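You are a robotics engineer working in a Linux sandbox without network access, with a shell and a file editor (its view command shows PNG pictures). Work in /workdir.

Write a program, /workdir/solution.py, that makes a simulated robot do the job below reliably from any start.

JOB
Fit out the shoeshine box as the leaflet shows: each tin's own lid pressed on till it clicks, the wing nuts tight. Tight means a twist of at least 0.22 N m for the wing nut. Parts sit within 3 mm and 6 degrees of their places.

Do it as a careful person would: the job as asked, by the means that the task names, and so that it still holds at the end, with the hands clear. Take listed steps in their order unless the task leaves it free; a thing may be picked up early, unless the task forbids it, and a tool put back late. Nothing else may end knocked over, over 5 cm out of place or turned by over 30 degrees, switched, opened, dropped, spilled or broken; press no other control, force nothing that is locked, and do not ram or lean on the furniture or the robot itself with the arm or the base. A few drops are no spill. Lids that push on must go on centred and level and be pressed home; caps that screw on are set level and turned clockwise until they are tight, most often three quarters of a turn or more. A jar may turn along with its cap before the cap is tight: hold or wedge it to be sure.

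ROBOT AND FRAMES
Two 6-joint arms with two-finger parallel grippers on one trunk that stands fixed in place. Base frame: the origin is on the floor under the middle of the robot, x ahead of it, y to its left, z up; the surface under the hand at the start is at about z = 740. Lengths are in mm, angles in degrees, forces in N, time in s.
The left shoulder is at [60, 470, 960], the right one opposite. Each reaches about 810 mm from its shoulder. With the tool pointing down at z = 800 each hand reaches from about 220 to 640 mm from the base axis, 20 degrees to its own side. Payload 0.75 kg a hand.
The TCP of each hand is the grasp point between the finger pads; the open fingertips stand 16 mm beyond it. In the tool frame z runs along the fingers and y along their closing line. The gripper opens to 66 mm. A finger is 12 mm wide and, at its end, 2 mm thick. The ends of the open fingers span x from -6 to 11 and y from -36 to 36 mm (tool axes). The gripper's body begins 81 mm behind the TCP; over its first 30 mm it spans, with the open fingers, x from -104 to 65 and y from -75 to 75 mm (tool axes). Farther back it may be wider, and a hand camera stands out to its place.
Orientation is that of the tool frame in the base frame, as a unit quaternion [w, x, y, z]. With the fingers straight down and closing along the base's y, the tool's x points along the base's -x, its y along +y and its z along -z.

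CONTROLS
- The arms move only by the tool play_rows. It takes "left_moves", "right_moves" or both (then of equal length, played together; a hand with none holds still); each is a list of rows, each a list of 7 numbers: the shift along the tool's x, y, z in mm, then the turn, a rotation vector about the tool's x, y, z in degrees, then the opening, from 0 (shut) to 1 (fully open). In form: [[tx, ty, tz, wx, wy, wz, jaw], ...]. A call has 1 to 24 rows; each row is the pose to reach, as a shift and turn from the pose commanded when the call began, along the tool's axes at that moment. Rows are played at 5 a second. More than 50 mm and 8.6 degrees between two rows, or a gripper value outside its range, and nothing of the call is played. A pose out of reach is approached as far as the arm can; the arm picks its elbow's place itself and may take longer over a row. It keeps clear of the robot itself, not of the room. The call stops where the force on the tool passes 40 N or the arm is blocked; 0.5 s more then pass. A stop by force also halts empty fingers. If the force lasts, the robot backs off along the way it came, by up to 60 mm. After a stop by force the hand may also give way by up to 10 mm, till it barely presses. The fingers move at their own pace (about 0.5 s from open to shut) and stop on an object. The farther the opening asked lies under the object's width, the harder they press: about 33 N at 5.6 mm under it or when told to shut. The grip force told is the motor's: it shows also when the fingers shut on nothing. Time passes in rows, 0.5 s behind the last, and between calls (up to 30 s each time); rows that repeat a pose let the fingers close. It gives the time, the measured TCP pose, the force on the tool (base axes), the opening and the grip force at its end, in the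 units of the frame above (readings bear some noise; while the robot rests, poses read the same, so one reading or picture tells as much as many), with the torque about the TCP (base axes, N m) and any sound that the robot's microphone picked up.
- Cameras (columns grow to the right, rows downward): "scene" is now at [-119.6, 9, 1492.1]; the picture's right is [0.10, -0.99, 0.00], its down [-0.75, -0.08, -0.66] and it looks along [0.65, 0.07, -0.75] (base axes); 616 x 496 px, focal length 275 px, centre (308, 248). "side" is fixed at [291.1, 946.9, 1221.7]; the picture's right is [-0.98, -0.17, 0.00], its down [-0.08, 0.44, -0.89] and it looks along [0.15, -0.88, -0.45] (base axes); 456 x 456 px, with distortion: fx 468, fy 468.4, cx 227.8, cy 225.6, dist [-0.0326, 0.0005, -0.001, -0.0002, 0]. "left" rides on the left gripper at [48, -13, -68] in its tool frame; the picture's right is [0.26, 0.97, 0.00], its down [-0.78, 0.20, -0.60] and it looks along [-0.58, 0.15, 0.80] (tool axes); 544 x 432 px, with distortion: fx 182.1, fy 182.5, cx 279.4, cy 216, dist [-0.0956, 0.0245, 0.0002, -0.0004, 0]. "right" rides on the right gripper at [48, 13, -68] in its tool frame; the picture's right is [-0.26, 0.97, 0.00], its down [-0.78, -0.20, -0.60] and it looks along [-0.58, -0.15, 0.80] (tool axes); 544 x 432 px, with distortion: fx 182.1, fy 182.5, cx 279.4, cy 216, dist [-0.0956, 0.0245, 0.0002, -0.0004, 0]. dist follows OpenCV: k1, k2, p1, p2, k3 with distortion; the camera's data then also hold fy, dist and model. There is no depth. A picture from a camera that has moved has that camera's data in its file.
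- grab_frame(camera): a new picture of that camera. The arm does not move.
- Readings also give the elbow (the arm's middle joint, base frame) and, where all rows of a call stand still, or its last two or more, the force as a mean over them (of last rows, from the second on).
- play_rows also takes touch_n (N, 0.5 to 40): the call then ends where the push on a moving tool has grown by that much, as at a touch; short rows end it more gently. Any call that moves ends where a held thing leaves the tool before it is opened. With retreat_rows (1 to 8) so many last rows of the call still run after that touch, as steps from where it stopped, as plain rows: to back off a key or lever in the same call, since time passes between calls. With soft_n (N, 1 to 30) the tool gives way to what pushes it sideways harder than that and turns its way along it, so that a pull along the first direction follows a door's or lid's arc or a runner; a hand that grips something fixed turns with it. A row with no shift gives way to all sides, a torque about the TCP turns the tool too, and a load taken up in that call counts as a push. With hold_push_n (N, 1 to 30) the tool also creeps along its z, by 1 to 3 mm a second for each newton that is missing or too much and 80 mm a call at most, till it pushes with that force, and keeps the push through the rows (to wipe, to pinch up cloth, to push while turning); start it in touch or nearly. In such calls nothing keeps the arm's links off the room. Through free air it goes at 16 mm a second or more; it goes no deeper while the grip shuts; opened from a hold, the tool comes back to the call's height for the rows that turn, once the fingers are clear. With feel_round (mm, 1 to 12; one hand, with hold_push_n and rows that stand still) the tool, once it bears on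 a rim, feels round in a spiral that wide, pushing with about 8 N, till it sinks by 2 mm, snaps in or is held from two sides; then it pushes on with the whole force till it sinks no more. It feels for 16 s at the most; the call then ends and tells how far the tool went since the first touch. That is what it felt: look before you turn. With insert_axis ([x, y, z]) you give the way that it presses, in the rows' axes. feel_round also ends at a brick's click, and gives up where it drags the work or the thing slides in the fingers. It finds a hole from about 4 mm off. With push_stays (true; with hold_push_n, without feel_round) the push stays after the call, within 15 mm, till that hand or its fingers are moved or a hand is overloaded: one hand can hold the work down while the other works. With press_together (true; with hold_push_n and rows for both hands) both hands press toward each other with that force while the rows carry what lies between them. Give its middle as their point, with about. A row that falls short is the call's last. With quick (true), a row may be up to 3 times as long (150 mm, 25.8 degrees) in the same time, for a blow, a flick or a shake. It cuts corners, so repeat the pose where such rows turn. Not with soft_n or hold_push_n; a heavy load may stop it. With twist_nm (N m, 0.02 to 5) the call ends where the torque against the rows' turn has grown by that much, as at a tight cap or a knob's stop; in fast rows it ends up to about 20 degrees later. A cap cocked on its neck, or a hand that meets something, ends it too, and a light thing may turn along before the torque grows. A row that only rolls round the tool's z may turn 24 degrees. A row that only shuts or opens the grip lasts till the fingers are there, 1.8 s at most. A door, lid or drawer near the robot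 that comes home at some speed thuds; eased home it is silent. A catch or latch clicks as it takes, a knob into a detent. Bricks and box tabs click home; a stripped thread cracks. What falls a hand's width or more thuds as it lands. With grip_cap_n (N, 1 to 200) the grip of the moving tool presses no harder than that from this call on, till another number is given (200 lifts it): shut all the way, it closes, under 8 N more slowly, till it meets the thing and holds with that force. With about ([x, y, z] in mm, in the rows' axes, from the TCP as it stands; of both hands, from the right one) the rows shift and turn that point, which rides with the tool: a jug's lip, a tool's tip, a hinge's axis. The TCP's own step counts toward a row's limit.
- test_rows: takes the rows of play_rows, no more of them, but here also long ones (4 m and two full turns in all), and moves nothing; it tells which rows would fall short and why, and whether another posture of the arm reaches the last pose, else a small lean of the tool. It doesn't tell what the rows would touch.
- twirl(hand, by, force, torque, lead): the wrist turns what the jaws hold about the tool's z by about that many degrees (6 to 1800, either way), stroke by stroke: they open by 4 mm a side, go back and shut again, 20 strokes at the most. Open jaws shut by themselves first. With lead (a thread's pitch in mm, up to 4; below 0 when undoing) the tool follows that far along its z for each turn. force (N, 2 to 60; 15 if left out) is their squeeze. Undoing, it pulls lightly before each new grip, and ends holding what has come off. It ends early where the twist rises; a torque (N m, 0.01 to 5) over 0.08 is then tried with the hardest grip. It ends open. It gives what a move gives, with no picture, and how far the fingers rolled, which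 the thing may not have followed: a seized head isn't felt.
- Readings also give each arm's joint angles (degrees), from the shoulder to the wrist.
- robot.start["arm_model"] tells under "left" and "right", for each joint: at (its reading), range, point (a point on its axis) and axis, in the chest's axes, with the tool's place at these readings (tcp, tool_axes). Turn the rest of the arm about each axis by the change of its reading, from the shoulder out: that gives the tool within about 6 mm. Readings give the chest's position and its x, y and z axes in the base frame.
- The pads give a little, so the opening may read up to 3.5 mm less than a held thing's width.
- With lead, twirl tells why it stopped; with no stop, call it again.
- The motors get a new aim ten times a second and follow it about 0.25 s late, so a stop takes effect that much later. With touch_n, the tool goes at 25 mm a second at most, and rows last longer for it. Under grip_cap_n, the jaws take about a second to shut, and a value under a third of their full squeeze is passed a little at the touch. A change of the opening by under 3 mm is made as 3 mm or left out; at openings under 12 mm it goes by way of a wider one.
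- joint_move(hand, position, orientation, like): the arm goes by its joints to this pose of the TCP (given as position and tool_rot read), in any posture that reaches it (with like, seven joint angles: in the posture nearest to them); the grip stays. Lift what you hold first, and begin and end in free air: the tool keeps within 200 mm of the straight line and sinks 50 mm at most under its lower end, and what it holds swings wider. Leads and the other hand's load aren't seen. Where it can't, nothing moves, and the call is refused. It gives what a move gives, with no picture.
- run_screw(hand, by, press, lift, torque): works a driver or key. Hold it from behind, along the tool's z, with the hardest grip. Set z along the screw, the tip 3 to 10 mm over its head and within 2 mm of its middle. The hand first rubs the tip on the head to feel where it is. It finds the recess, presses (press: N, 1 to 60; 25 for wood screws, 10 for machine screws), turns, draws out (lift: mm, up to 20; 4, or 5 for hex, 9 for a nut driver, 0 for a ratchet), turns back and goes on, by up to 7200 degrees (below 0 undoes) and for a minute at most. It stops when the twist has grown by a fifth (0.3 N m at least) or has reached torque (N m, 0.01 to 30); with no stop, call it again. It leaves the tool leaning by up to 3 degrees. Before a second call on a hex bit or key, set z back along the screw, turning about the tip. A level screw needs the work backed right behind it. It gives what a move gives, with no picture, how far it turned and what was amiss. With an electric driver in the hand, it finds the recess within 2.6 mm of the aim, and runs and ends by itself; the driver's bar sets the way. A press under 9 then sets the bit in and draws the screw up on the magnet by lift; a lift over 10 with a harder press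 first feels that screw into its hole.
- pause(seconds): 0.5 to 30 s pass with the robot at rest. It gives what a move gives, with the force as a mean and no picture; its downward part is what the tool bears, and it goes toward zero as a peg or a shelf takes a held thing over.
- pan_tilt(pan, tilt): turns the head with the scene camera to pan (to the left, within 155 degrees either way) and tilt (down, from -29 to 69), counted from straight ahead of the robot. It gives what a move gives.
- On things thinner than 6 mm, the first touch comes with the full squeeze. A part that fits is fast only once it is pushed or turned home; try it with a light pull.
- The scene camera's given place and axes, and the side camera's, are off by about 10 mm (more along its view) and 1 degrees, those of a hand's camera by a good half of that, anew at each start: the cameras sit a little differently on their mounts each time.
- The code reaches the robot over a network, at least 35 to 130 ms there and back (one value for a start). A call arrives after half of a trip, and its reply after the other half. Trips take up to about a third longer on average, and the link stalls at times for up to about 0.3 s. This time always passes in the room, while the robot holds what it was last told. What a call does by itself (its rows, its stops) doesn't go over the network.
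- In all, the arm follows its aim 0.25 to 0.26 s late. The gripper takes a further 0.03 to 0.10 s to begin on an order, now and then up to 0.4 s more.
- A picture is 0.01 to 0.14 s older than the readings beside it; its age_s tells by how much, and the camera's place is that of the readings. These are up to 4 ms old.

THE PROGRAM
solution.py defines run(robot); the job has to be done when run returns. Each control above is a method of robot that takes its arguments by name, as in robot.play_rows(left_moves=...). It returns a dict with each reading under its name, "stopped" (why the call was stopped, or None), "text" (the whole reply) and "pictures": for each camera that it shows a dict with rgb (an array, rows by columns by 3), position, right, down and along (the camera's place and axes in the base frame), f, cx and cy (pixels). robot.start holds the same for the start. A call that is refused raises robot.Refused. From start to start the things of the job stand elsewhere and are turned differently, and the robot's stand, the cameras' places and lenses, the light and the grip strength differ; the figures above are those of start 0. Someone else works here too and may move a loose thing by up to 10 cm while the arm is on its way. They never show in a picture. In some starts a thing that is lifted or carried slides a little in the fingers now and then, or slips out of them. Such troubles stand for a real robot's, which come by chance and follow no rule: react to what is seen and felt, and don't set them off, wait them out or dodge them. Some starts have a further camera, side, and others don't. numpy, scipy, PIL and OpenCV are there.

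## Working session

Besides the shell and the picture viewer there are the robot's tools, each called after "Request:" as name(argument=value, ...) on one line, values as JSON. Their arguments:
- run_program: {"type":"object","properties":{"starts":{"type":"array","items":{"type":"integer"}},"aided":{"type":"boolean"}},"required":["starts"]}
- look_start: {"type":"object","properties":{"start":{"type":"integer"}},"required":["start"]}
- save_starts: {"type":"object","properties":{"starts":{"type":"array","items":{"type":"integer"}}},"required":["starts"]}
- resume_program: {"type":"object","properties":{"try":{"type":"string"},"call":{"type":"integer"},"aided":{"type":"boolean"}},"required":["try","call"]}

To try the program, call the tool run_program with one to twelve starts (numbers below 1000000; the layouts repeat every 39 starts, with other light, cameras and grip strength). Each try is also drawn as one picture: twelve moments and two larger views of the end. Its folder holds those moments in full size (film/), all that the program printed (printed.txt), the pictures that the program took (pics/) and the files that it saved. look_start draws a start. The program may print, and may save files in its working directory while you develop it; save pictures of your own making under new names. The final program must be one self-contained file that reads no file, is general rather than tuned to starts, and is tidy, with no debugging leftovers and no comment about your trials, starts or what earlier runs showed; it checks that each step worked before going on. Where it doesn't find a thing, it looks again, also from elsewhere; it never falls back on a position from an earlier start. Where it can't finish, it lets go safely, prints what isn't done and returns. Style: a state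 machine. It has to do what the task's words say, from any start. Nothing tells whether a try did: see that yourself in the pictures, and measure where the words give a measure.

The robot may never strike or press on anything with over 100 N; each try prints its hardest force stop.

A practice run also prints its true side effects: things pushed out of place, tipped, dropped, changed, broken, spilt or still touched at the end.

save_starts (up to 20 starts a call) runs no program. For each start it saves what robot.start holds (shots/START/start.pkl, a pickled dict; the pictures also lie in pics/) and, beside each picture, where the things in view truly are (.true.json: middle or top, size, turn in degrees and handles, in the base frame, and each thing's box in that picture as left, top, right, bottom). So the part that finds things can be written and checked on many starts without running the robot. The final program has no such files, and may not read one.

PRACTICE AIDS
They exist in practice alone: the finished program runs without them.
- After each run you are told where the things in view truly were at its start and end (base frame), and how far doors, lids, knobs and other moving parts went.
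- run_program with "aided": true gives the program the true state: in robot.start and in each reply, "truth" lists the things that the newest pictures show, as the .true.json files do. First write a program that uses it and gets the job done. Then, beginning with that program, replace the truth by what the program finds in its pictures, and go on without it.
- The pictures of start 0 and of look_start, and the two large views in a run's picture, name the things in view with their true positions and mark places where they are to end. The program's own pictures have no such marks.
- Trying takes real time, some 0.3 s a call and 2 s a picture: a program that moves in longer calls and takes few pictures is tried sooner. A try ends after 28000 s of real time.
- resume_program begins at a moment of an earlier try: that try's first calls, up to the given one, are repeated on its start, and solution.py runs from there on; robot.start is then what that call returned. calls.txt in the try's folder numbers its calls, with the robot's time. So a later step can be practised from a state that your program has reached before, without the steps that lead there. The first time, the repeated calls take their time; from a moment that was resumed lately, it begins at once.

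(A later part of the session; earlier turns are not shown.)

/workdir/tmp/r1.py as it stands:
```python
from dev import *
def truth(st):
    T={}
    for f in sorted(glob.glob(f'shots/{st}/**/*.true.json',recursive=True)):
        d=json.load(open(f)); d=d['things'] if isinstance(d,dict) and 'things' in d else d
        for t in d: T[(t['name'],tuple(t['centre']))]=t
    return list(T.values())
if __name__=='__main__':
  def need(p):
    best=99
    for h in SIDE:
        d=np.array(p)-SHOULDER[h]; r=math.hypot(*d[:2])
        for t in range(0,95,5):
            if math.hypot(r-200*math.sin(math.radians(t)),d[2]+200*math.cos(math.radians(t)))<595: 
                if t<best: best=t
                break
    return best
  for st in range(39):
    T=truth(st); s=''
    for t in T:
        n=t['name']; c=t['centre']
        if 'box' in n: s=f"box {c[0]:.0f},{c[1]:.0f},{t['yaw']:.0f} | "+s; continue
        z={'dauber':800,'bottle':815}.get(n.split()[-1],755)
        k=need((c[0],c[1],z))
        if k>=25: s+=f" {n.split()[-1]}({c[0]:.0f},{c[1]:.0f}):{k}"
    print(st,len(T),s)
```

```bash
cd /workdir; cat src/g_find.py; cat src/z_dev.py
```

```text
# ---------------------------------------------------------------- keeping track of the things

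SURVEY = (((300, 330, 990), -10, -20, -50), ((310, 420, 1000), -5, 5, 0), ((500, 480, 1000), 0, 20, -30),
          ((470, 370, 1000), -10, 30, 0), ((420, 170, 1000), -40, 25, 35), ((330, 90, 960), -55, 12, -15))
LANDMARKS = ("box", "bar", "leaflet")
RACK_SLOTS = [flat(0, y, 6) for y in (42, 0, -42)]
LEAST_VOTE = {"leaflet": 0.0, "long": 0.0, "short": 0.0, "bottle": 0.1, "tin": 0.08, "lid": 0.08}
LEAST_SCORE = {"nut": 0.61, "lid": 0.58, "tin": 0.58, "bottle": 0.58, "dauber": 0.6, "pad": 0.62}
PLAIN_SCORE = 0.7
FLIP_MARGIN = {"tin": 0.03, "lid": 0.14}
LEDGES = TABLE_Z + vec(0, DECK_Z, 29, 46)
LYING, WOBBLY, PROPPED = (3, 3, 0.7, 2, 2, 5), (6, 6, 5, 14, 5, 4), (5, 5, 5, 10, 10, 10)


def vantages(arm, variety=0.0):
    """Poses from which a hand sees its half of the table."""
    s = -SIDE[arm.hand]
    return [pose(vec(x, s * y, z) + variety * RANDOM.uniform(-40, 40, 3) * vec(1, 1.5, 0.5),
                 leaning(s * heading + variety * RANDOM.uniform(-20, 20), lean) @ rz(-s * roll))
            for (x, y, z), heading, lean, roll in SURVEY]


def nearest_first(views, T):
    return sorted(views, key=lambda view: norm((view.frame().T - T)[:3, 3]))


class Finder:
    """Looks for things by their colours, and makes sure of them by their edges."""

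    def __init__(self, cell):
        self.cell, self.table, self.ghosts = cell, cell.add("table", "table"), []

    def room_for(self, thing, near=None):
        """A test of where a thing may stand: on the table, in no other thing, and close to near if given."""
        others = [t for t in self.cell.things if t.known and t not in (thing, self.table) and not t.parent
                  and {t.kind, thing.kind} != {"pad", "rest"}]
        margin = 0.4 * skin_of(thing.kind, thing.colour).width

        def allowed(spots):
            on = at(inv(self.table.T if self.table.known else flat(580, 0, TABLE_Z)), spots)
            free = (abs(on[:, 1]) < TABLE_HALF[1] - 15) & (on[:, 0] > 5 - TABLE_HALF[0]) & (on[:, 0] < 190)
            for other in others:
                on = at(inv(other.T), spots)[:, :2]
                if other.kind in ROUND_KINDS:
                    free &= np.linalg.norm(on, axis=1) > other.shape.high[0] + margin
                else:
                    free &= ((on < other.shape.low[:2] - margin) | (on > other.shape.high[:2] + margin)).any(1)
            for ghost in self.ghosts if thing.kind == "nut" else ():
                free &= np.linalg.norm(spots - ghost, axis=1) > 15
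            return free if near is None else free & (np.linalg.norm(spots[:, :2] - near[:2], axis=1) < 170)
        return allowed

    def edge_score(self, thing, T, views, deviations):
        """How well a thing at about T would lie on the edges in some views. Nothing is taken in."""
        thing.put(None, T, *deviations)
        fits = [fit for fit in (self.cell.measure(view, thing, take=False) for view in views) if fit]
        thing.local = None
        amounts = [min(fit.amount, 80) for fit in fits]
        return (sum(fit.score * amount for fit, amount in zip(fits, amounts)) + 0.55 * 20) / (sum(amounts) + 20)

    def candidates(self, thing, sights, near):
        """Poses where a thing may be, with their votes."""
        skin, rack = skin_of(thing.kind, thing.colour), self.cell.first("rack")
        if thing.kind in DIVIDERS:
            dividers = [t for t in self.cell.things if t.kind in DIVIDERS and t.known]
            slots = [rack.T @ slot for slot in RACK_SLOTS if rack.known]
            slots = [T for T in slots if all(norm((T - t.T)[:3, 3]) > 20 for t in dividers)]
            return [(poll(sights, skin, np.r_[T[:3, 3], yaw_of(T)][None])[0], T) for T in slots]
        found = seek(sights, skin, self.room_for(thing, near), [TABLE_Z + 5 * (thing.kind == "pad")])
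        if thing.kind == "pad":
            found += seek(sights, skin_of("pad", None, TIPPED), self.room_for(thing, near), count=3)
            found = [(vote, *self.rate(thing, None, T, WOBBLY, [sight.view for sight in sights])) for vote, T in found]
            found = [(vote + min(0, score - 0.95) + min(0, headroom(thing, T) + 3) / 20, T) for vote, score, T in found]
        return [(vote, T @ flat(0, 0, 0, yaw)) for vote, T in found for yaw in (0, 180)[:1 + (thing.kind == "box")]]

    def find(self, things, sights, voters, near=None):
        """Look for things that may be taken for one another, by their colours in the voters' sights, and share the places out."""
        views, places, rated = [sight.view for sight in sights], [], {}
        for looks, thing in {(t.kind, t.colour): t for t in things}.items():
            doubt = self.doubt(thing, len(views) == 1 and thing.kind in LANDMARKS)
            for vote, T in self.candidates(thing, voters, near):
                score = self.edge_score(thing, T, views, doubt)
                least = -0.03 if score > PLAIN_SCORE else LEAST_VOTE.get(thing.kind, 0.15)
                if vote > least and score > LEAST_SCORE.get(thing.kind, 0.52):
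                    places += [T] * all(norm((T - place)[:2, 3]) > 30 for place in places)
                    key = looks, int(np.argmin([norm((T - place)[:2, 3]) for place in places]))
                    rated[key] = max(rated.get(key, (0,)), (vote + 2 * score, T, doubt), key=lambda entry: entry[0])
        table = [[rated.get(((t.kind, t.colour), k), (0,)) for k in range(len(places))] for t in things]
        merits = np.array([[max(0, entry[0] - 1.0) for entry in row] for row in table])
        pairs = [pair for pair in zip(*linear_sum_assignment(merits, maximize=True)) if merits[pair]]
        for row, column in pairs:
            thing, (_, T, doubt) = things[row], table[row][column]
            thing.put(None, T, *doubt)
            for view in nearest_first(views, T):
                self.cell.measure(view, thing)
            for sight in sights:
                sight.cover(thing.shape, inv(sight.eye) @ thing.T, 2.5)

    @staticmethod
    def doubt(thing, wide=False):
        """How far a thing may be from where its colours put it."""
        if thing.kind == "pad":
            return 3, 3, 2, 4, 2, 2
        shift, yaw = (20, 3) if wide else (3, 15) if thing.kind == "nut" else (3, 2)
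        return shift, shift, FLAT, FLAT, FLAT, FLAT if thing.kind in ROUND_KINDS else yaw

    def sights(self, views):
        sights = [Sight(view, self.cell.screens(view)) for view in views]
        return [sight for sight in sights if sight.usable]

    def find_all(self, things, views, near=None):
        """Look for those things that are not known, in this order; tins and lids are told apart together.

        What is glossy may glare in the hands' views from above, so in the end the head's view has the say alone.
        """
        sights = self.sights(views) if not all(thing.known for thing in things) else []
        heads = [sight for sight in sights if not sight.view.arm and len(sights) > 1]
        for thing, voters in itertools.product(things, (sights, sights, heads)):
            kinds = DISCS if thing.kind in DISCS else (thing.kind,)
            if voters and not thing.known:
                self.find([t for t in things if t.kind in kinds and not t.known], sights, voters, near)

    def take_bearings(self, views):
        """Find the large things, and by them the errors of cameras and arms, anew till all the views agree."""
        head, box, bar = views[0], self.cell.first("box"), self.cell.first("bar")
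        for least in (0.93, 0.92, 0.9, 0.88, 0.85, 0.8, 0):
            self.cell.forget()
            self.find_all([box, bar], [head])
            if not box.known:
                continue
            for view in views[1:]:
                self.cell.measure_fingers(view)
            amounts = {view: len(seen_pieces(view, box.shape, inv(view.frame().T) @ box.T)[0]) for view in views[1:]}
            self.follow_up(sorted(amounts, key=amounts.get, reverse=True), [box, bar])
            self.find_all([self.cell.first("leaflet")], [head])
            doubt = (14, 35, FLAT, FLAT, FLAT, 1)
            places = [flat(x, 0, TABLE_Z) for x in range(550, 720, 20)]
            self.table.put(None, max(places, key=lambda T: self.edge_score(self.table, T, views, doubt)), *doubt)
            self.follow_up(views, [self.table])
            if min(self.agreement([view for view in views if view.arm is arm], things)
                   for arm in (None, *self.cell.arms.values()) for things in ([box, bar], [self.table])) >= least:
                return

    def agreement(self, views, things):
        """How well some things lie on the edges in some views, as a share of what is usual."""
        fits = [(fit, USUAL_SCORE.get(t.kind, 0.75)) for view in views for t in things
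                if t.known and (fit := self.cell.measure(view, t, take=False))]
        return (sum(fit.amount * fit.score / usual for fit, usual in fits) + 4) / (sum(fit.amount for fit, _ in fits) + 5)

    def rate(self, thing, parent, local, doubt, views):
        """How well a thing at about this pose agrees with some views together, and the pose at which it does."""
        results, views = [], nearest_first(views, parent.T @ local if parent else local)
        for first in [view for view in views if view.arm][:3] or views:
            with self.cell.filter.trial():
                thing.put(parent, local, *doubt)
                self.follow_up(sorted(views, key=lambda view: view is not first), [thing])
                results.append((self.agreement(views, [thing]), thing.local))
        return max(results, key=lambda result: result[0])

    def postures(self, thing, sights, near):
        """Poses (vote, pose, doubt) of a thing that may have fallen: on the table, or also on and against others near a point."""
        def close(spots):
            return np.linalg.norm(spots[:, :2] - near[:2], axis=1) < 190

        found = [(vote, T, self.doubt(thing)) for vote, T in self.candidates(thing, sights, None)]
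        if thing.kind in DIVIDERS:
            found = [(0.4, T, LEANING) for _, T, _ in found]
        for rest in RESTS[thing.kind]:
            found += [entry + (LYING,) for entry in seek(sights, skin_of(thing.kind, thing.colour, rest), self.room_for(thing))]
        tilts = [(tilt, 90 * (thing.kind not in ROUND_KINDS)) for tilt in range(0, 181, 30)]
        for rest in [] if near is None else [UPRIGHT] + RESTS["nut"] if thing.kind == "nut" else tilts:
            skin, heights = skin_of(thing.kind, thing.colour, rest), LEDGES if rest[0] else np.r_[LEDGES, near[2]]
            found += [entry + (PROPPED,) for entry in seek(sights, skin, close, heights, 3)]
        found = [entry for entry in sorted(found, key=lambda entry: -entry[0])[:12] if entry[0] > -0.1]
        box = self.cell.first("box")
        if near is not None and thing.kind in DISCS and box.known:
            floors = [box.T @ flat(x, y, DECK_Z) for x in (-POCKET_X, 0, POCKET_X) for y in (-ROW_Y, ROW_Y)]
            floors += [t.T @ flat(0, 0, LID_SEAT + 6) for t in self.cell.things if t.kind == "tin" and t.known and t.seated]
            found += [(0.1, T @ resting(thing.kind, tilt, 0), PROPPED) for T in floors if close(T[None, :3, 3]) for tilt in (0, 180)]
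        return found

    def locate(self, thing, views, last=None, propped=False, guesses=()):
        """The pose, however a thing lies, that agrees best with the colours and edges in some views: (merit, pose, doubt)."""
        others = [(t.shape, t.T) for t in self.cell.things if t.known and t is not self.table]
        deck = [(DECK_SHAPE, T) for shape, T in others if shape is SHAPES["box"]]

        def gap(T, solids):
            return min([gap_between(thing.shape, T, *solid, 3) for solid in solids] + [headroom(thing, T)])

        best = (0.0, None, None)
        for vote, T, doubt in [*self.postures(thing, self.sights(views), last if propped else None), *guesses]:
            score, T = self.rate(thing, None, T, doubt, views)
            caps = thing.kind == "lid" and tilt_of(T) < 40
            solids = [other for other in others if not (caps and other[0] is SHAPES["tin"])]
            merit = score - 0.1 * (thing.kind in DISCS and tilt_of(T) > 90) + min(vote, 0.5) / 2 + min(0, gap(T, solids) + 2) / 20
            merit -= (doubt is PROPPED) * (0.06 + 0.2 * (gap(raised(T, -7), others + deck) > -1))
            merit -= 0.3 * (thing.kind in DISCS and tilt_of(T) > 90 and not thing.dropped)
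            merit -= 0 if last is None else min(0.1, norm((T[:3, 3] - last)[:2]) / 2000)
            best = max(best, (merit, T, doubt), key=lambda entry: entry[0])
        return best

    def turn_over(self, thing, views):
        """A fallen divider, a tin and a lid look much the same either way up: set right which way it is."""
        ways = sorted((thing.T, thing.T @ pose(EZ * thing.shape.high[2], rx(180))), key=tilt_of)
        (up, upright), (down, overturned) = (self.rate(thing, None, way, LYING, views) for way in ways)
        if tilt_of(ways[0]) < 45 and thing.kind in DISCS:
            best = overturned if down > up + FLIP_MARGIN[thing.kind] else upright
        else:
            best = overturned if down + 0.02 * np.sign(ways[1][:3, 2] @ thing.T[:3, 2]) > up else upright
        if best[:3, 2] @ thing.T[:3, 2] < 0:
            thing.put(None, best, *LYING)
            self.follow_up(views, [thing])

    def look_round(self, fallen, views):
        """What has fallen may have knocked its neighbours: follow them up, and give up those that don't show."""
        for thing in self.cell.things:
            if thing.known and not thing.parent and thing.kind in GRASPS and thing is not fallen:
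                if gap_between(thing.shape, thing.T, fallen.shape, fallen.T, 100) < 100:
                    doubts = thing.doubts + [LEANING] * (thing.kind in DIVIDERS and not thing.fallen)
                    fits = [fit for view in views if view.arm and (fit := self.cell.measure(view, thing, doubts=doubts))]
                    if len(fits) > 1 and not any(fit.good for fit in fits):
                        thing.lose()

    def follow_up(self, views, things):
        """Take in how some things lie in some views; what does not fit at first may fit after the rest."""
        pairs = [(view, thing) for view in views for thing in things if thing.known]
        for _ in range(2):
            pairs = [pair for pair in pairs if (fit := self.cell.measure(*pair)) and not fit.good]

    def confirm(self, thing, view):
        """Make sure of a standing thing that did not show well: look for it round its last place, or go by faint edges there."""
        faint = self.cell.measure(view, thing, False, thing.doubts)
        thing.lose()
        self.find_all([thing], [view], thing.last[:3, 3])
        if thing.known and not ((fit := self.cell.measure(view, thing, take=False)) and fit.good):
            thing.local = None
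        if not thing.known and faint and faint.amount > 40 and faint.score > 0.64 * USUAL_SCORE[thing.kind]:
            thing.put(None, thing.last, faint.doubt)
            self.cell.take_in(view, thing, faint)
        return thing.known

    def refresh(self):
        """Look over the table from the head: notice what is no longer where it was, and find what has not been seen."""
        view, box = self.cell.picture(), self.cell.first("box")
        loose = [t for t in self.cell.things if t.known and not t.parent and t.kind in GRASPS and not t.fallen]
        sight = Sight(view, self.cell.screens(view, loose))
        fit = self.cell.measure(view, box, False, box.doubts) if box.known else None
        if fit and fit.good and norm(unstep(inv(box.T) @ view.frame().T @ fit.T) * vec(1, 1, 0, 0, 0, 3)) > 5:
            self.cell.measure(view, box, doubts=box.doubts[1:])
        elif fit and not fit.good and fit.amount > 40:
            box.local = None
        for thing in loose:
            place = np.r_[thing.T[:3, 3], yaw_of(thing.T)][None]
            vote, share = sight.agreement(skin_of(thing.kind, thing.colour), place, 80)
            if share[0] > 0.4 and vote[0] < 0:
                fit = self.cell.measure(view, thing, take=False)
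                if fit and not fit.good:
                    thing.lose()
        self.find_all([t for t in self.cell.things if t.local is None and not t.lost], [view])


# ================================================================ DEV ONLY
import pickle, time, traceback, os, glob, sys
LOG = []
np.set_printoptions(precision=2, suppress=True, linewidth=200)
def _strip(o):
    o = dict(o)
    if 'pictures' in o: o['pictures'] = {k: {a: b for a, b in v.items() if a != 'rgb'} for k, v in o['pictures'].items() if k != 'side'}
    return o
class Rec:
    def __init__(s, r):
        s._r = r; s.start = dict(r.start); s.Refused = r.Refused; LOG.append(('start', {}, _strip(r.start))); s.seen = {}; s.last_truth = []; s.clock = 0; s.note(r.start)
    def note(s, o):
        if o.get('truth'): s.last_truth = o['truth']
        if 'clock' in o: s.clock = o['clock']
    def __getattr__(s, n):
        f = getattr(s._r, n)
        def g(**k):
            o = f(**k); LOG.append((n, k, _strip(o))); s.note(o)
            extra = [l for l in o['text'].split('\n') if l and not l.startswith(('clock', 'left_', 'right_', 'chest', 'head pan', 'left joints allow', 'right joints allow', 'taken', 'stops so far'))]
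            if o.get('stopped') or extra: say('   !!', n, o.get('stopped'), extra)
            return o
        return g
BASE = [0]
TRACE = []
def note(*a):
    if not TRACE: TRACE.append(open('trace.txt', 'w'))
    _print(*a, file=TRACE[0], flush=True)
_print = print
def print(*a, **k):
    _print('[%d]' % (BASE[0] + len(LOG) - 1), *a, **k); note('>>>', *a)
def say(*a): note('[%d]' % (BASE[0] + len(LOG) - 1), *a)
class _P(pickle.Pickler):
    def persistent_id(s, o):
        if o is Shove or o is Stance or o is Plan or o is Haul or o is Landing: return 'class ' + o.__name__
        if isinstance(o, State): return 'state ' + o.name
        if isinstance(o, Rec): return 'robot'
        if isinstance(o, type) and globals().get(o.__name__) is o and o.__module__ == __name__: return 'class ' + o.__name__
        if isinstance(o, Shape):
            for k, v in SHAPES.items():
                if v is o: return 'shape ' + k
class _U(pickle.Unpickler):
    def persistent_load(s, i):
        return s.robot if i == 'robot' else State[i[6:]] if i.startswith('state') else globals()[i[6:]] if i.startswith('class') else SHAPES[i[6:]]
def keep(state, label=''):
    n = BASE[0] + len(LOG) - 1
    with open('ck_%04d.pkl' % n, 'wb') as f: _P(f).dump(state)
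    if label: say('checkpoint', label)
def restore(robot, tryname, n):
    BASE[0] = n
    u = _U(open('/workdir/runs/%s/ck_%04d.pkl' % (tryname, n), 'rb')); u.robot = robot
    return u.load()
def run(robot):
    t = time.time(); c = time.process_time()
    try: main(Rec(robot))
    except BaseException: traceback.print_exc(file=sys.stdout)
    finally:
        print('calls', len(LOG), 'real %.0f cpu %.0f' % (time.time() - t, time.process_time() - c))
        pickle.dump(LOG, open('log.pkl', 'wb')); pickle.dump((BASE[0], ITEMS), open('items.pkl', 'wb'))
def kind_of(n):
    for w in ('box', 'long', 'short', 'lid', 'tin', 'bottle', 'dauber', 'bar', 'pad', 'nut'):
        if w in n: return w
def tpose(t): return flat(t['centre'][0], t['centre'][1], t['foot_top_z'][0], t['yaw'])
ITEMS = []
_measure = Cell.measure
def _logged(self, view, thing, *a, **k):
    fr = thing.frame().seen_from(view.frame())
    item = dict(call=view.call, name=thing.name, kind=thing.kind, T0=fr.T, spread=self.filter.spread(fr), cam=view.frame().T, held=isinstance(thing.parent, Arm),
                arm=view.arm and (view.arm.width, inv(view.frame().T) @ view.arm.T), others=[(t.kind, inv(view.frame().T) @ t.T) for t in self.things if t.known and t is not thing])
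    f = _measure(self, view, thing, *a, **k)
    item.update(T=f and f.T, score=f and f.score); ITEMS.append(item)
    return f
Cell.measure = _logged
_picture = Cell.picture
def _numbered(self, *a, **k):
    v = _picture(self, *a, **k); v.call = BASE[0] + len(LOG) - 1; return v
Cell.picture = _numbered
```

```bash
cd /workdir; for n in 275 279 280 273; do echo "=== $n"; grep -v " look " runs/068_start$n/trace.txt | wc -l; cat runs/068_start$n/printed.txt | tail -20; done; cat exp/drop.py exp/_t.py exp/full.py
```

```text
=== 275
287
[115] DROPPED long divider
[304] DROPPED black tin
[567] DROPPED blue-capped bottle
[728] DROPPED footrest bar
[812] SET_DOWN: a move was cut short: stopped in row 6 (right hand): the held thing left the tool; the commanded pose is now the measured one
[1048] not done: nut, nut, pad
[1048] calls 1049 real 2441 cpu 466
=== 279
314
[212] DROPPED black tin
[309] PICK: a move was cut short: stopped in row 6 (right hand): the held thing left the tool; the commanded pose is now the measured one
[509] DROPPED black lid
[633] no click was heard from the black lid
[731] DROPPED blue-capped bottle
[1213] DROPPED foot pad
[1239] SLIDE: no fingertip gets beside the foot pad
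[1273] SLIDE: the right arm can't reach there
[1331] not done: pad
[1331] calls 1332 real 3233 cpu 728
=== 280
229
[259] DROPPED black tin
[489] DROPPED blue-capped bottle
[686] DROPPED wing nut
[697] PLAN: there is no way to bring the wing nut
[705] PLAN: there is no way to bring the wing nut
[713] PLAN: there is no way to bring the wing nut
[719] PLAN: there is no way to bring the wing nut
[727] PLAN: there is no way to bring the wing nut
[735] PLAN: there is no way to bring the wing nut
[736] not done: nut, nut, pad
[736] calls 737 real 1449 cpu 162
=== 273
247
[62] PICK: a move was cut short: stopped in row 6 (right hand): the held thing left the tool; the commanded pose is now the measured one
[262] DROPPED black tin
[351] SET_DOWN: a move was cut short: stopped in row 5 (left hand): the held thing left the tool; the commanded pose is now the measured one
[503] VERIFY: the box is not where it was
[618] DROPPED blue-capped bottle
[686] DROPPED dauber
[704] PICK: a move was cut short: stopped in row 6 (right hand): the held thing left the tool; the commanded pose is now the measured one
[718] PICK: the right hand has no proper hold
[779] VERIFY: the dauber is not in its place
[793] SLIDE: no fingertip gets beside the dauber
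[812] SLIDE: the right arm can't reach there
[825] SLIDE: no fingertip gets beside the dauber
[826] not done: dauber, dauber, red bottle, bar, nut, nut, pad
[826] calls 827 real 2274 cpu 478
# practice only: let each kind of part fall once after it is picked, so as to exercise the recovery
_pick=Job.pick
DROPPED=collections.Counter()
def _dp(self):
    r=_pick(self); th=self.thing
    if r.name=='INSERT' and DROPPED[th.kind]<DROPS_WANTED.get(th.kind,0) and not self.handed:
        DROPPED[th.kind]+=1; arm=self.leg.arm; rng=np.random.default_rng(len(LOG))
        for _ in range(300):
            R=turn(rng.normal(0,22,3)*vec(1,1,2))@arm.T[:3,:3]; T=pose(arm.T[:3,3]+np.r_[rng.normal(0,30,2),rng.uniform(25,70)],R); q=arm.joints(T)
            if q is not None and 20<tilt_of(T@th.local) and self.planner.clearance(arm,q,66,self.planner.obstacles(arm),30,th)>25 and abs(T[1,3])<520 and T[0,3]>330: break
        else: print('no drop pose'); return r
        self.planner.travel(arm,T); arm.grip(66); th.lose(); print('DROPPED',th.name); self.hands.retreat(arm)
        return State.LOOK_OVER
    return r
Job.pick=_dp
DROPS_WANTED={}
_init=Job.__init__
def _in(self,robot):
    _init(self,robot); rng=np.random.default_rng(int(abs(sum(robot.start['left_position'])*10)))
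    ks=['long','short','tin','lid','bottle','dauber','bar','nut','pad']; p=vec(1,1,2,1.5,2,1.5,1,1.5,1)
    DROPS_WANTED.update({str(k):1 for k in rng.choice(ks,4,False,p/p.sum())})
Job.__init__=_in
def main(robot): Job(robot).run()
```

```bash
cd /workdir; grep -v " look " runs/068_start275/trace.txt | awk -F'[][]' '$2>=790' | cut -c1-220 | head -80
```

```text
== [792-801] t1465 cpu1 SET_DOWN -> LOOK_OVER (473.8 -508.7 740.0) 
== [801-803] t1468 cpu0 LOOK_OVER -> PLAN 
== [803-803] t1468 cpu8 PLAN -> APPROACH wing nut at (365.8 -509.6 740.0) -> (365.0 -285.0 740.0) right cost 0.1 lean 5 drop 0
== [803-805] t1480 cpu0 APPROACH -> PICK 
== [805-811] t1486 cpu0 PICK -> SET_DOWN 
[812]    !! play_rows stopped in row 6 (right hand): the held thing left the tool; the commanded pose is now the measured one ['stopped in row 6 (right hand): the held thing left the tool; the commanded pose is now the m
== [811-812] t1488 cpu0 SET_DOWN -> RECOVER (382.0 -427.3 794.4) 
== [812-812] t1488 cpu0 RECOVER -> LOOK_OVER 
== [812-814] t1491 cpu0 LOOK_OVER -> PLAN missing ['wing nut']
== [814-814] t1491 cpu0 PLAN -> TRACE 
[817]   locate wing nut 2 merit 1.44 (368.2 -488.6 749.7) tilt 0 yaw 131 (3, 3, 0.02, 0.02, 0.02, 15) cpu 3 true []
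== [814-817] t1495 cpu4 TRACE -> LOOK_OVER 
== [817-819] t1502 cpu0 LOOK_OVER -> PLAN 
== [819-819] t1502 cpu8 PLAN -> APPROACH wing nut at (368.6 -487.9 740.0) -> (335.0 -270.0 740.0) right cost 0.1 lean 5 drop 0
== [819-822] t1515 cpu0 APPROACH -> PICK 
== [822-828] t1521 cpu0 PICK -> SET_DOWN 
== [828-837] t1531 cpu0 SET_DOWN -> LOOK_OVER (335.2 -270.2 740.0) 
== [837-839] t1535 cpu0 LOOK_OVER -> PLAN 
== [839-839] t1535 cpu8 PLAN -> APPROACH wing nut at (335.2 -270.2 740.0) -> (365.0 -510.0 740.0) right cost 0.1 lean 5 drop 0
== [839-841] t1546 cpu0 APPROACH -> PICK 
== [841-847] t1553 cpu0 PICK -> SET_DOWN 
== [847-856] t1564 cpu0 SET_DOWN -> LOOK_OVER (364.3 -509.7 740.0) 
== [856-858] t1566 cpu0 LOOK_OVER -> PLAN 
== [858-858] t1566 cpu7 PLAN -> APPROACH wing nut at (364.3 -509.7 740.0) -> (575.0 -570.0 740.0) right cost 0.1 lean 5 drop 0
== [858-860] t1576 cpu0 APPROACH -> PICK 
== [860-866] t1583 cpu0 PICK -> SET_DOWN 
== [866-875] t1594 cpu1 SET_DOWN -> LOOK_OVER (579.1 -569.7 740.0) 
== [875-877] t1598 cpu0 LOOK_OVER -> PLAN 
== [877-877] t1598 cpu10 PLAN -> APPROACH wing nut at (474.1 -508.9 740.0) -> (365.0 -285.0 740.0) right cost 0.0 lean 0 drop 0
== [877-879] t1612 cpu0 APPROACH -> PICK 
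== [879-885] t1618 cpu0 PICK -> SET_DOWN 
== [885-894] t1628 cpu0 SET_DOWN -> LOOK_OVER (366.4 -283.6 740.0) 
== [894-896] t1632 cpu0 LOOK_OVER -> PLAN 
== [896-896] t1632 cpu7 PLAN -> APPROACH wing nut at (366.4 -283.6 740.0) -> (365.0 -510.0 740.0) right cost 0.1 lean 5 drop 0
== [896-898] t1643 cpu0 APPROACH -> PICK 
== [898-904] t1648 cpu0 PICK -> SET_DOWN 
== [904-913] t1659 cpu0 SET_DOWN -> LOOK_OVER (364.7 -510.5 740.0) 
== [913-915] t1662 cpu0 LOOK_OVER -> PLAN 
== [915-915] t1662 cpu6 PLAN -> APPROACH wing nut at (364.7 -510.5 740.0) -> (305.0 -300.0 740.0) right cost 0.1 lean 5 drop 0
== [915-917] t1671 cpu0 APPROACH -> PICK 
== [917-923] t1677 cpu0 PICK -> SET_DOWN 
== [923-932] t1687 cpu0 SET_DOWN -> LOOK_OVER (305.3 -299.0 740.0) 
== [932-934] t1691 cpu0 LOOK_OVER -> PLAN 
== [934-934] t1691 cpu6 PLAN -> APPROACH wing nut at (305.3 -299.0 740.0) -> (365.0 -510.0 740.0) right cost 0.1 lean 5 drop 0
== [934-936] t1700 cpu0 APPROACH -> PICK 
== [936-942] t1706 cpu0 PICK -> SET_DOWN 
== [942-951] t1717 cpu0 SET_DOWN -> LOOK_OVER (365.7 -510.1 740.0) 
== [951-953] t1720 cpu0 LOOK_OVER -> PLAN 
== [953-953] t1720 cpu6 PLAN -> APPROACH wing nut at (365.7 -510.1 740.0) -> (365.0 -285.0 740.0) right cost 0.1 lean 5 drop 0
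== [953-955] t1728 cpu0 APPROACH -> PICK 
== [955-961] t1735 cpu0 PICK -> SET_DOWN 
== [961-970] t1747 cpu1 SET_DOWN -> LOOK_OVER (366.7 -284.1 740.0) 
== [970-972] t1752 cpu0 LOOK_OVER -> PLAN 
== [972-972] t1752 cpu11 PLAN -> APPROACH wing nut at (366.7 -284.1 740.0) -> (365.0 -510.0 740.0) right cost 0.1 lean 5 drop 0
== [972-974] t1768 cpu0 APPROACH -> PICK 
== [974-980] t1774 cpu0 PICK -> SET_DOWN 
== [980-989] t1787 cpu1 SET_DOWN -> LOOK_OVER (365.5 -510.0 740.0) 
== [989-991] t1790 cpu0 LOOK_OVER -> PLAN 
== [991-991] t1790 cpu6 PLAN -> APPROACH wing nut at (365.5 -510.0 740.0) -> (365.0 -285.0 740.0) right cost 0.1 lean 5 drop 0
== [991-993] t1799 cpu0 APPROACH -> PICK 
== [993-999] t1806 cpu0 PICK -> SET_DOWN 
== [999-1008] t1816 cpu0 SET_DOWN -> LOOK_OVER (365.6 -284.6 740.0) 
```

```bash
cd /workdir; grep -v " look " runs/068_start280/trace.txt | awk -F'[][]' '$2>=660' | cut -c1-220 | head -50; cat exp/dbg.py
```

```text
== [68-68] t123 cpu2 PLAN -> APPROACH footrest bar at (299.8 29.3 740.0) -> (605.0 570.0 740.0) left cost 0.8 lean 15 drop 0
== [68-71] t131 cpu0 APPROACH -> PICK 
== [71-77] t137 cpu0 PICK -> SET_DOWN 
== [77-88] t154 cpu1 SET_DOWN -> LOOK_OVER (606.3 568.7 740.0) true [601.0, 575.0, 748.0] yaw -20.0 tilt 0
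== [88-91] t161 cpu0 LOOK_OVER -> PLAN 
== [91-91] t161 cpu1 PLAN -> MOVE_BOX (526.5 -28.0) -11 -> (420.0 60.0) -75 pull 11
== [91-122] t205 cpu1 MOVE_BOX -> LOOK_OVER (420.4 59.5) -75.1 true [417.0, 66.0, 815.0] yaw -75.0 tilt 0
== [660-670] t1069 cpu1 SET_DOWN -> LOOK_OVER (260.6 -29.3 740.0) 
== [670-673] t1075 cpu0 LOOK_OVER -> PLAN 
== [673-673] t1075 cpu0 PLAN -> APPROACH wing nut at (260.6 -29.3 740.0) -> box left cost 0.0 lean 0 drop 4
== [673-677] t1084 cpu0 APPROACH -> PICK 
== [677-687] t1096 cpu0 PICK -> LOOK_OVER 
== [687-690] t1104 cpu0 LOOK_OVER -> PLAN missing ['wing nut']
== [690-690] t1104 cpu0 PLAN -> TRACE 
[694]   locate wing nut 2 merit 1.42 (351.5 -56.9 749.7) tilt 0 yaw -143 (3, 3, 0.02, 0.02, 0.02, 15) cpu 3 true []
== [690-694] t1111 cpu4 TRACE -> LOOK_OVER 
== [694-697] t1121 cpu0 LOOK_OVER -> PLAN 
== [697-697] t1121 cpu1 PLAN -> RECOVER 
== [697-697] t1121 cpu0 RECOVER -> LOOK_OVER 
== [697-698] t1121 cpu0 LOOK_OVER -> PLAN missing ['wing nut']
== [698-698] t1121 cpu0 PLAN -> TRACE 
[702]   locate wing nut 2 merit 1.43 (351.4 -56.9 749.7) tilt 0 yaw -98 (3, 3, 0.02, 0.02, 0.02, 15) cpu 3 true []
== [698-702] t1129 cpu4 TRACE -> LOOK_OVER 
== [702-705] t1139 cpu0 LOOK_OVER -> PLAN 
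== [705-705] t1139 cpu1 PLAN -> RECOVER 
== [705-705] t1139 cpu0 RECOVER -> LOOK_OVER 
== [705-706] t1139 cpu0 LOOK_OVER -> PLAN missing ['wing nut']
== [706-706] t1139 cpu0 PLAN -> TRACE 
[710]   locate wing nut 2 merit 1.41 (351.3 -56.8 749.7) tilt 0 yaw -84 (3, 3, 0.02, 0.02, 0.02, 15) cpu 3 true []
== [706-710] t1149 cpu3 TRACE -> LOOK_OVER 
== [710-713] t1160 cpu0 LOOK_OVER -> PLAN 
== [713-713] t1160 cpu1 PLAN -> RECOVER 
== [713-713] t1160 cpu0 RECOVER -> LOOK_OVER 
== [713-714] t1160 cpu0 LOOK_OVER -> PLAN missing ['wing nut']
== [714-714] t1160 cpu0 PLAN -> TRACE 
[717]   locate wing nut 2 merit 1.28 (351.3 -57.1 749.7) tilt 0 yaw -41 (3, 3, 0.02, 0.02, 0.02, 15) cpu 3 true []
== [714-717] t1167 cpu3 TRACE -> LOOK_OVER 
== [717-719] t1176 cpu0 LOOK_OVER -> PLAN 
== [719-719] t1176 cpu1 PLAN -> RECOVER 
== [719-719] t1176 cpu0 RECOVER -> LOOK_OVER 
== [719-720] t1176 cpu0 LOOK_OVER -> PLAN missing ['wing nut']
== [720-720] t1176 cpu0 PLAN -> TRACE 
[724]   locate wing nut 2 merit 1.41 (351.4 -57.1 749.7) tilt 0 yaw -89 (3, 3, 0.02, 0.02, 0.02, 15) cpu 3 true []
== [720-724] t1184 cpu3 TRACE -> LOOK_OVER 
== [724-727] t1193 cpu0 LOOK_OVER -> PLAN 
== [727-727] t1193 cpu1 PLAN -> RECOVER 
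== [727-727] t1193 cpu0 RECOVER -> LOOK_OVER 
== [727-728] t1193 cpu0 LOOK_OVER -> PLAN missing ['wing nut']
== [728-728] t1193 cpu0 PLAN -> TRACE 
[732]   locate wing nut 2 merit 1.31 (351.7 -57.1 749.7) tilt 0 yaw -102 (3, 3, 0.02, 0.02, 0.02, 15) cpu 2 true []
def fs(f): return '-' if f is None else '%.2f/%.0f%s'%(f.score,f.amount,'W' if f.doubt[0]>1 else '')
def f1(v): return '('+' '.join('%.1f'%x for x in v)+')'
JOB=[None]
def true_of(job,thing):
    """truth of the thing: relative to box when in it"""
    R=job.cell.robot; c=at(thing.T,thing.shape.middle)
    ts=[t for t in R.last_truth if kind_of(t['name'])==thing.kind and (thing.colour is None or thing.colour in t['name'])]
    if not ts: return ''
    t=min(ts,key=lambda t:norm(vec(*t['centre'])-c)); b=[t for t in R.last_truth if 'box' in t['name']]
    if b and thing.parent is not None: return 'true in box %s tilt %s'%(f1(at(inv(tpose(b[0])),vec(*t['centre'][:2],t['foot_top_z'][0]))),t['tilt'])
    return 'true %s yaw %s tilt %s'%(t['centre'],t['yaw'],t['tilt'])
_advance=Job.advance
def _adv(self):
    JOB[0]=self; s=self.state; t=time.process_time()
    if s.name in('PLAN','INSERT','VERIFY','MOVE_BOX','RECOVER'): keep(self)
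    n=BASE[0]+len(LOG)-1; r=_advance(self); x=''
    if s.name=='PLAN' and r.name=='APPROACH':
        p=self.leg; x='%s at %s -> %s %s cost %.1f lean %.0f drop %s'%(self.thing.name,f1(self.thing.T[:3,3]),p.goal and ('box' if p.goal.parent else f1(p.goal.T[:3,3])),p.arm.hand,p.cost,180-tilt_of(p.grasp.tool),p.place and p.place.drop)
    if r.name=='MOVE_BOX': x='%s %.0f -> %s %.0f pull %d'%(f1(self.box.T[:2,3]),yaw_of(self.box.T),f1(self.haul.goal[:2,3]),yaw_of(self.haul.goal),len(self.haul.pull))
    if s.name=='MOVE_BOX' and self.box.known: x='%s %.1f %s'%(f1(self.box.T[:2,3]),yaw_of(self.box.T),true_of(self,self.box))
    if s.name in('SURVEY','LOOK_OVER','SEARCH'): x='missing %s'%[t.name for t in self.things if not t.known]*any(not t.known for t in self.things)
    if s.name in('VERIFY','SET_DOWN','SCREW','SLIDE') and self.thing.known: x='%s %s'%(f1(self.misfit(self.task)) if self.task.thing and self.task.thing.known else f1(self.thing.T[:3,3]),true_of(self,self.thing))
    note('== [%d-%d] t%.0f cpu%.0f %s -> %s %s'%(n,BASE[0]+len(LOG)-1,self.cell.robot.clock,time.process_time()-t,s.name,r.name,x))
    return r
Job.advance=_adv
_m2=Cell.measure
FITS=[]
def _m3(self,view,thing,*a,**k):
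    f=_m2(self,view,thing,*a,**k); FITS.append((thing,f)); return f
Cell.measure=_m3
_look=Cell.look
def _lk(self,arm,*things):
    if not things: return _look(self,arm)
    del FITS[:]; before=things[-1].local; r=_look(self,arm,*things); th=things[-1]; j=JOB[0]; x=''
    if j and th.parent and j.leg and th is j.thing and j.leg.goal and j.leg.goal.parent:
        o=inv(j.leg.goal.T)@th.T
        if norm(o[:2,3])<20: x='seat %s tilt %.1f'%(f1(o[:3,3]),tilt_of(o))
    say('  look',arm.hand[0] if arm else 'h',' '.join(t.kind+' '+fs(f) for t,f in FITS),'d',f1(unstep(inv(before)@th.local)),x,'w%.1f'%arm.width if arm else '')
    return r
Cell.look=_lk
_ver=Hands.verify
def _vf(self,th,b):
    del RATES[:]
    try: _ver(self,th,b)
    finally: say('  verify',th.kind,' '.join('%.2f'%r for r in RATES),'d',th.known and f1(unstep(inv(b)@th.local)))
RATES=[]
_rate=Finder.rate
def _rt(self,*a):
    r=_rate(self,*a); RATES.append(r[0]); return r
Finder.rate=_rt
Hands.verify=_vf
_find_all=Finder.find_all
def _fa(self,things,views,near=None):
    miss=[t for t in things if not t.known]; _find_all(self,things,views,near)
    if miss and JOB[0] and JOB[0].state.name!='SURVEY': say('  refind',[(t.name,t.known and f1(t.T[:2,3])) for t in miss])
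Finder.find_all=_fa
_tighten=Hands.tighten
def _tg(self,arm,idle):
    t0,q0=arm.twist,arm.q[5]; r=_tighten(self,arm,idle); say('  tighten idle %.2f from %.2f to %.2f in %.0f deg'%(idle,t0,arm.twist,arm.q[5]-q0),r); return r
Hands.tighten=_tg
def upgrade(job):
    job.finder.ghosts=getattr(job.finder,'ghosts',[])
    job.cell.sounds=getattr(job.cell,'sounds',[])
    job.hands.helper=getattr(job.hands,'helper',None)
    job.searches=getattr(job,'searches',0)
    job.handed=getattr(job,'handed',False)
    for a in job.cell.arms.values(): a.grasp=getattr(a,'grasp',job.leg.grasp if job.leg else None)
    for t in job.cell.things: t.last=getattr(t,'last',None); t.dropped=getattr(t,'dropped',False)
    for t in job.tasks:
        for k,v in dict(seat=t.goal.local,nudges=0,presses=0,first_sound=0,slides=0).items():
            if not hasattr(t,k): setattr(t,k,v)
    for t in job.tasks: t.goal.leeway=getattr(t.goal,'leeway',0.0); t.goal.drops=DROPS.get(t.kind,(0,))
    if job.leg and job.leg.goal: job.leg.goal.leeway=getattr(job.leg.goal,'leeway',0.0)
    return job
_locate=Finder.locate
def _lc(self,thing,views,*a):
    t=time.process_time(); r=_locate(self,thing,views,*a); R=self.cell.robot
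    ts=[(q['centre'],q['tilt']) for q in R.last_truth if kind_of(q['name'])==thing.kind and (thing.colour is None or thing.colour in q['name'])]
    say('  locate',thing.name,len(views),'merit %.2f'%r[0],r[1] is not None and '%s tilt %.0f yaw %.0f'%(f1(at(r[1],thing.shape.middle)),tilt_of(r[1]),math.degrees(math.atan2(r[1][1,2],r[1][0,2]))),r[2],'cpu %.0f'%(time.process_time()-t),'true',ts); return r
Finder.locate=_lc
_to=Finder.turn_over
def _tov(self,thing,views):
    del RATES[:]; _to(self,thing,views); say('  turn_over',thing.name,' '.join('%.2f'%r for r in RATES),'tilt %.0f'%tilt_of(thing.T),[(round(norm(v.frame().T[:3,3]-thing.middle)),round(math.degrees(math.acos(unit(v.frame().T[:3,3]-thing.middle)[2])))) for v in views])
Finder.turn_over=_tov
def _wrap(name):
    f=getattr(Job,name)
    def g(self):
        try: return f(self)
        except Trouble: raise
        except Exception: traceback.print_exc(file=sys.stdout); note(traceback.format_exc()); raise
    setattr(Job,name,g)
for _s in State:
    if _s.name!='DONE': _wrap(_s.name.lower())
```

```bash
cd /workdir; grep "^==" runs/068_start275/trace.txt | grep "PLAN ->" | tail -42 | head -24 | cut -c1-200; ls runs/068_start275 | head -80 | tr '\n' ' '; cat tmp/rp.py | head -30; ls tmp/*.py | tr '\n' ' '; cat py
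```

```text
== [132-132] t308 cpu0 PLAN -> APPROACH long divider at (529.9 -191.7 760.4) -> None right cost 3.7 lean 90 drop None
== [143-143] t323 cpu0 PLAN -> HAND_OVER 
== [162-162] t356 cpu0 PLAN -> INSERT 
== [196-196] t407 cpu0 PLAN -> APPROACH short divider at (534.5 -264.4 745.9) -> box right cost 4.6 lean 40 drop 0
== [241-241] t485 cpu0 PLAN -> TRACE 
== [246-246] t496 cpu0 PLAN -> APPROACH short divider at (518.9 -304.2 745.9) -> box right cost 0.3 lean 10 drop 0
== [293-293] t578 cpu6 PLAN -> APPROACH black tin at (530.0 250.6 740.0) -> box left cost 5.7 lean 15 drop 8
== [307-307] t605 cpu0 PLAN -> TRACE 
== [322-322] t668 cpu1 PLAN -> APPROACH black tin at (571.8 401.5 761.5) -> None left cost 0.0 lean 180 drop None
== [330-330] t681 cpu0 PLAN -> HAND_OVER 
== [349-349] t714 cpu0 PLAN -> INSERT 
== [372-372] t757 cpu1 PLAN -> APPROACH brown tin at (559.2 483.5 740.0) -> box left cost 0.1 lean 5 drop 0
== [403-403] t802 cpu3 PLAN -> APPROACH neutral tin at (382.9 267.2 740.0) -> box left cost 7.3 lean 20 drop 10
== [432-432] t855 cpu2 PLAN -> APPROACH black lid at (650.4 370.6 740.0) -> box left cost 1.4 lean 20 drop 8
== [476-476] t922 cpu0 PLAN -> APPROACH brown lid at (373.6 365.0 740.0) -> box left cost 0.1 lean 5 drop 8
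== [513-513] t972 cpu1 PLAN -> APPROACH neutral lid at (439.5 481.2 740.0) -> box left cost 2.7 lean 20 drop 8
== [556-556] t1032 cpu0 PLAN -> APPROACH blue-capped bottle at (649.6 265.5 740.0) -> box left cost 0.9 lean 20 drop 0
== [570-570] t1053 cpu0 PLAN -> TRACE 
== [577-577] t1082 cpu0 PLAN -> APPROACH blue-capped bottle at (632.1 269.3 740.0) -> box left cost 0.6 lean 15 drop 0
== [609-609] t1126 cpu0 PLAN -> APPROACH dauber at (315.1 -340.7 740.0) -> box right cost 2.6 lean 35 drop 0
== [644-644] t1183 cpu0 PLAN -> APPROACH dauber at (575.3 -513.4 740.0) -> box right cost 1.6 lean 25 drop 0
== [689-689] t1243 cpu0 PLAN -> APPROACH red-capped bottle at (560.2 179.7 740.0) -> box left cost 2.1 lean 30 drop 0
== [718-718] t1281 cpu0 PLAN -> APPROACH footrest bar at (456.3 569.5 740.0) -> box left cost 0.4 lean 5 drop 0
== [731-731] t1301 cpu0 PLAN -> TRACE 
calls.txt ck_0029.pkl ck_0048.pkl ck_0069.pkl ck_0104.pkl ck_0118.pkl ck_0127.pkl ck_0132.pkl ck_0143.pkl ck_0162.pkl ck_0192.pkl ck_0196.pkl ck_0207.pkl ck_0237.pkl ck_0241.pkl ck_0246.pkl ck_0258.pkl ck_0289.pkl ck_0293.pkl ck_0307.pkl ck_0322.pkl ck_0330.pkl ck_0349.pkl ck_0363.pkl ck_0372.pkl ck_0381.pkl ck_0398.pkl ck_0403.pkl ck_0412.pkl ck_0425.pkl ck_0432.pkl ck_0441.pkl ck_0457.pkl ck_0472.pkl ck_0476.pkl ck_0484.pkl ck_0496.pkl ck_0509.pkl ck_0513.pkl ck_0521.pkl ck_0540.pkl ck_0552.pkl ck_0556.pkl ck_0570.pkl ck_0577.pkl ck_0586.pkl ck_0603.pkl ck_0609.pkl ck_0618.pkl ck_0640.pkl ck_0644.pkl ck_0653.pkl ck_0685.pkl ck_0689.pkl ck_0699.pkl ck_0714.pkl ck_0718.pkl ck_0731.pkl ck_0739.pkl ck_0747.pkl ck_0761.pkl ck_0764.pkl ck_0784.pkl ck_0803.pkl ck_0812.pkl ck_0814.pkl ck_0819.pkl ck_0839.pkl ck_0858.pkl ck_0877.pkl ck_0896.pkl ck_0915.pkl ck_0934.pkl ck_0953.pkl ck_0972.pkl ck_0991.pkl ck_1010.pkl ck_1029.pkl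 ck_1048.pkl film # replay of a recorded survey through the real Job; usage: rp.py PATTERN [v]
from dev import *
from r1 import truth
def kind_of(n):
    for w in ('box','long','short','lid','tin','bottle','dauber','bar','pad','nut'):
        if w in n: return w
import dev
def old_survey(run):
    S=dev.__dict__.setdefault('_S',dev.SURVEY); dev.SURVEY=S if int(run[:3])>44 else (S[1],)+S[3:]
class Replay:
    class Refused(Exception): pass
    def __init__(s,run):
        old_survey(run); s.log=load(run); s.P=pics(run); s.i=0; s.start=s.log[0][2]
        for h in('left','right'): s.start['pictures'][h]['rgb']=np.zeros((432,544,3),np.uint8)
    def nxt(s): return next((i for i in range(s.i+1,len(s.log)) if s.log[i][0]=='grab_frame'),len(s.log))
    def play_rows(s,**k):
        h=list(k)[0]; c=[i for i in range(s.i+1,s.nxt()) if s.log[i][0]=='play_rows' and h in s.log[i][1]]
        return s.log[c[-1] if c else s.i-1][2]
    def pan_tilt(s,**k): return {}
    def grab_frame(s,camera):
        s.i=s.nxt(); o=s.log[s.i][2]; d=dict(o['pictures'][camera]); d['rgb']=cv2.imread(s.P[s.i]+'.png')[:,:,::-1]; return dict(pictures={camera:d})
def start_of(run): return int(run.split('start')[1])
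def errors(run,job):
    out={}
    for t in job.things:
        ts=[u for u in truth(start_of(run)%39) if kind_of(u['name'])==t.kind and (t.colour is None or t.colour in u['name'])]
        out[t.name]=max(out.get(t.name,0),999 if not t.known else min(norm(at(t.T,t.shape.middle)[:2]-u['centre'][:2]) for u in ts) if ts else 0)
    return out
def surveys(pat):
    rs=[os.path.basename(d) for d in sorted(glob.glob('/workdir/runs/'+pat))]
tmp/a1.py tmp/a2.py tmp/a3.py tmp/b0.py tmp/b1.py tmp/b2.py tmp/b3.py tmp/b4.py tmp/b5.py tmp/boxm.py tmp/c1.py tmp/cl.py tmp/cov.py tmp/crops.py tmp/e1.py tmp/ed.py tmp/f2.py tmp/fake.py tmp/fing.py tmp/g1.py tmp/g2.py tmp/g3.py tmp/g4.py tmp/h5.py tmp/it.py tmp/j.py tmp/l.py tmp/lag.py tmp/lay.py tmp/lo.py tmp/lr.py tmp/lz.py tmp/m.py tmp/m1.py tmp/m2.py tmp/m3.py tmp/m4.py tmp/m5.py tmp/m6.py tmp/m7.py tmp/m8.py tmp/mkworlds.py tmp/mont.py tmp/ntin.py tmp/ov.py tmp/p1.py tmp/p2.py tmp/p3.py tmp/p4.py tmp/parts.py tmp/pv.py tmp/q1.py tmp/r1.py tmp/rep.py tmp/rp.py tmp/s1.py tmp/s2.py tmp/s3.py tmp/s4.py tmp/s5.py tmp/sc.py tmp/set.py tmp/sl.py tmp/st1.py tmp/st2.py tmp/st3.py tmp/st4.py tmp/st5.py tmp/st6.py tmp/sv.py tmp/t.py tmp/t1.py tmp/t10.py tmp/t11.py tmp/t12.py tmp/t13.py tmp/t14.py tmp/t2.py tmp/t3.py tmp/t4.py tmp/t5.py tmp/t6.py tmp/t7.py tmp/t8.py tmp/t9.py tmp/tr.py tmp/tw.py tmp/ud.py tmp/ud2.py tmp/ud3.py tmp/v1.py tmp/v2.py tmp/v3.py tmp/v4.py tmp/vf.py tmp/w1.py tmp/wd.py tmp/x.py tmp/x1.py tmp/x2.py tmp/x3.py tmp/zoom.py #!/bin/sh
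cd /workdir; PYTHONPATH=/workdir:/workdir/tmp:$PYTHONPATH OMP_NUM_THREADS=1 OPENBLAS_NUM_THREADS=1 exec python3 "$@"
```

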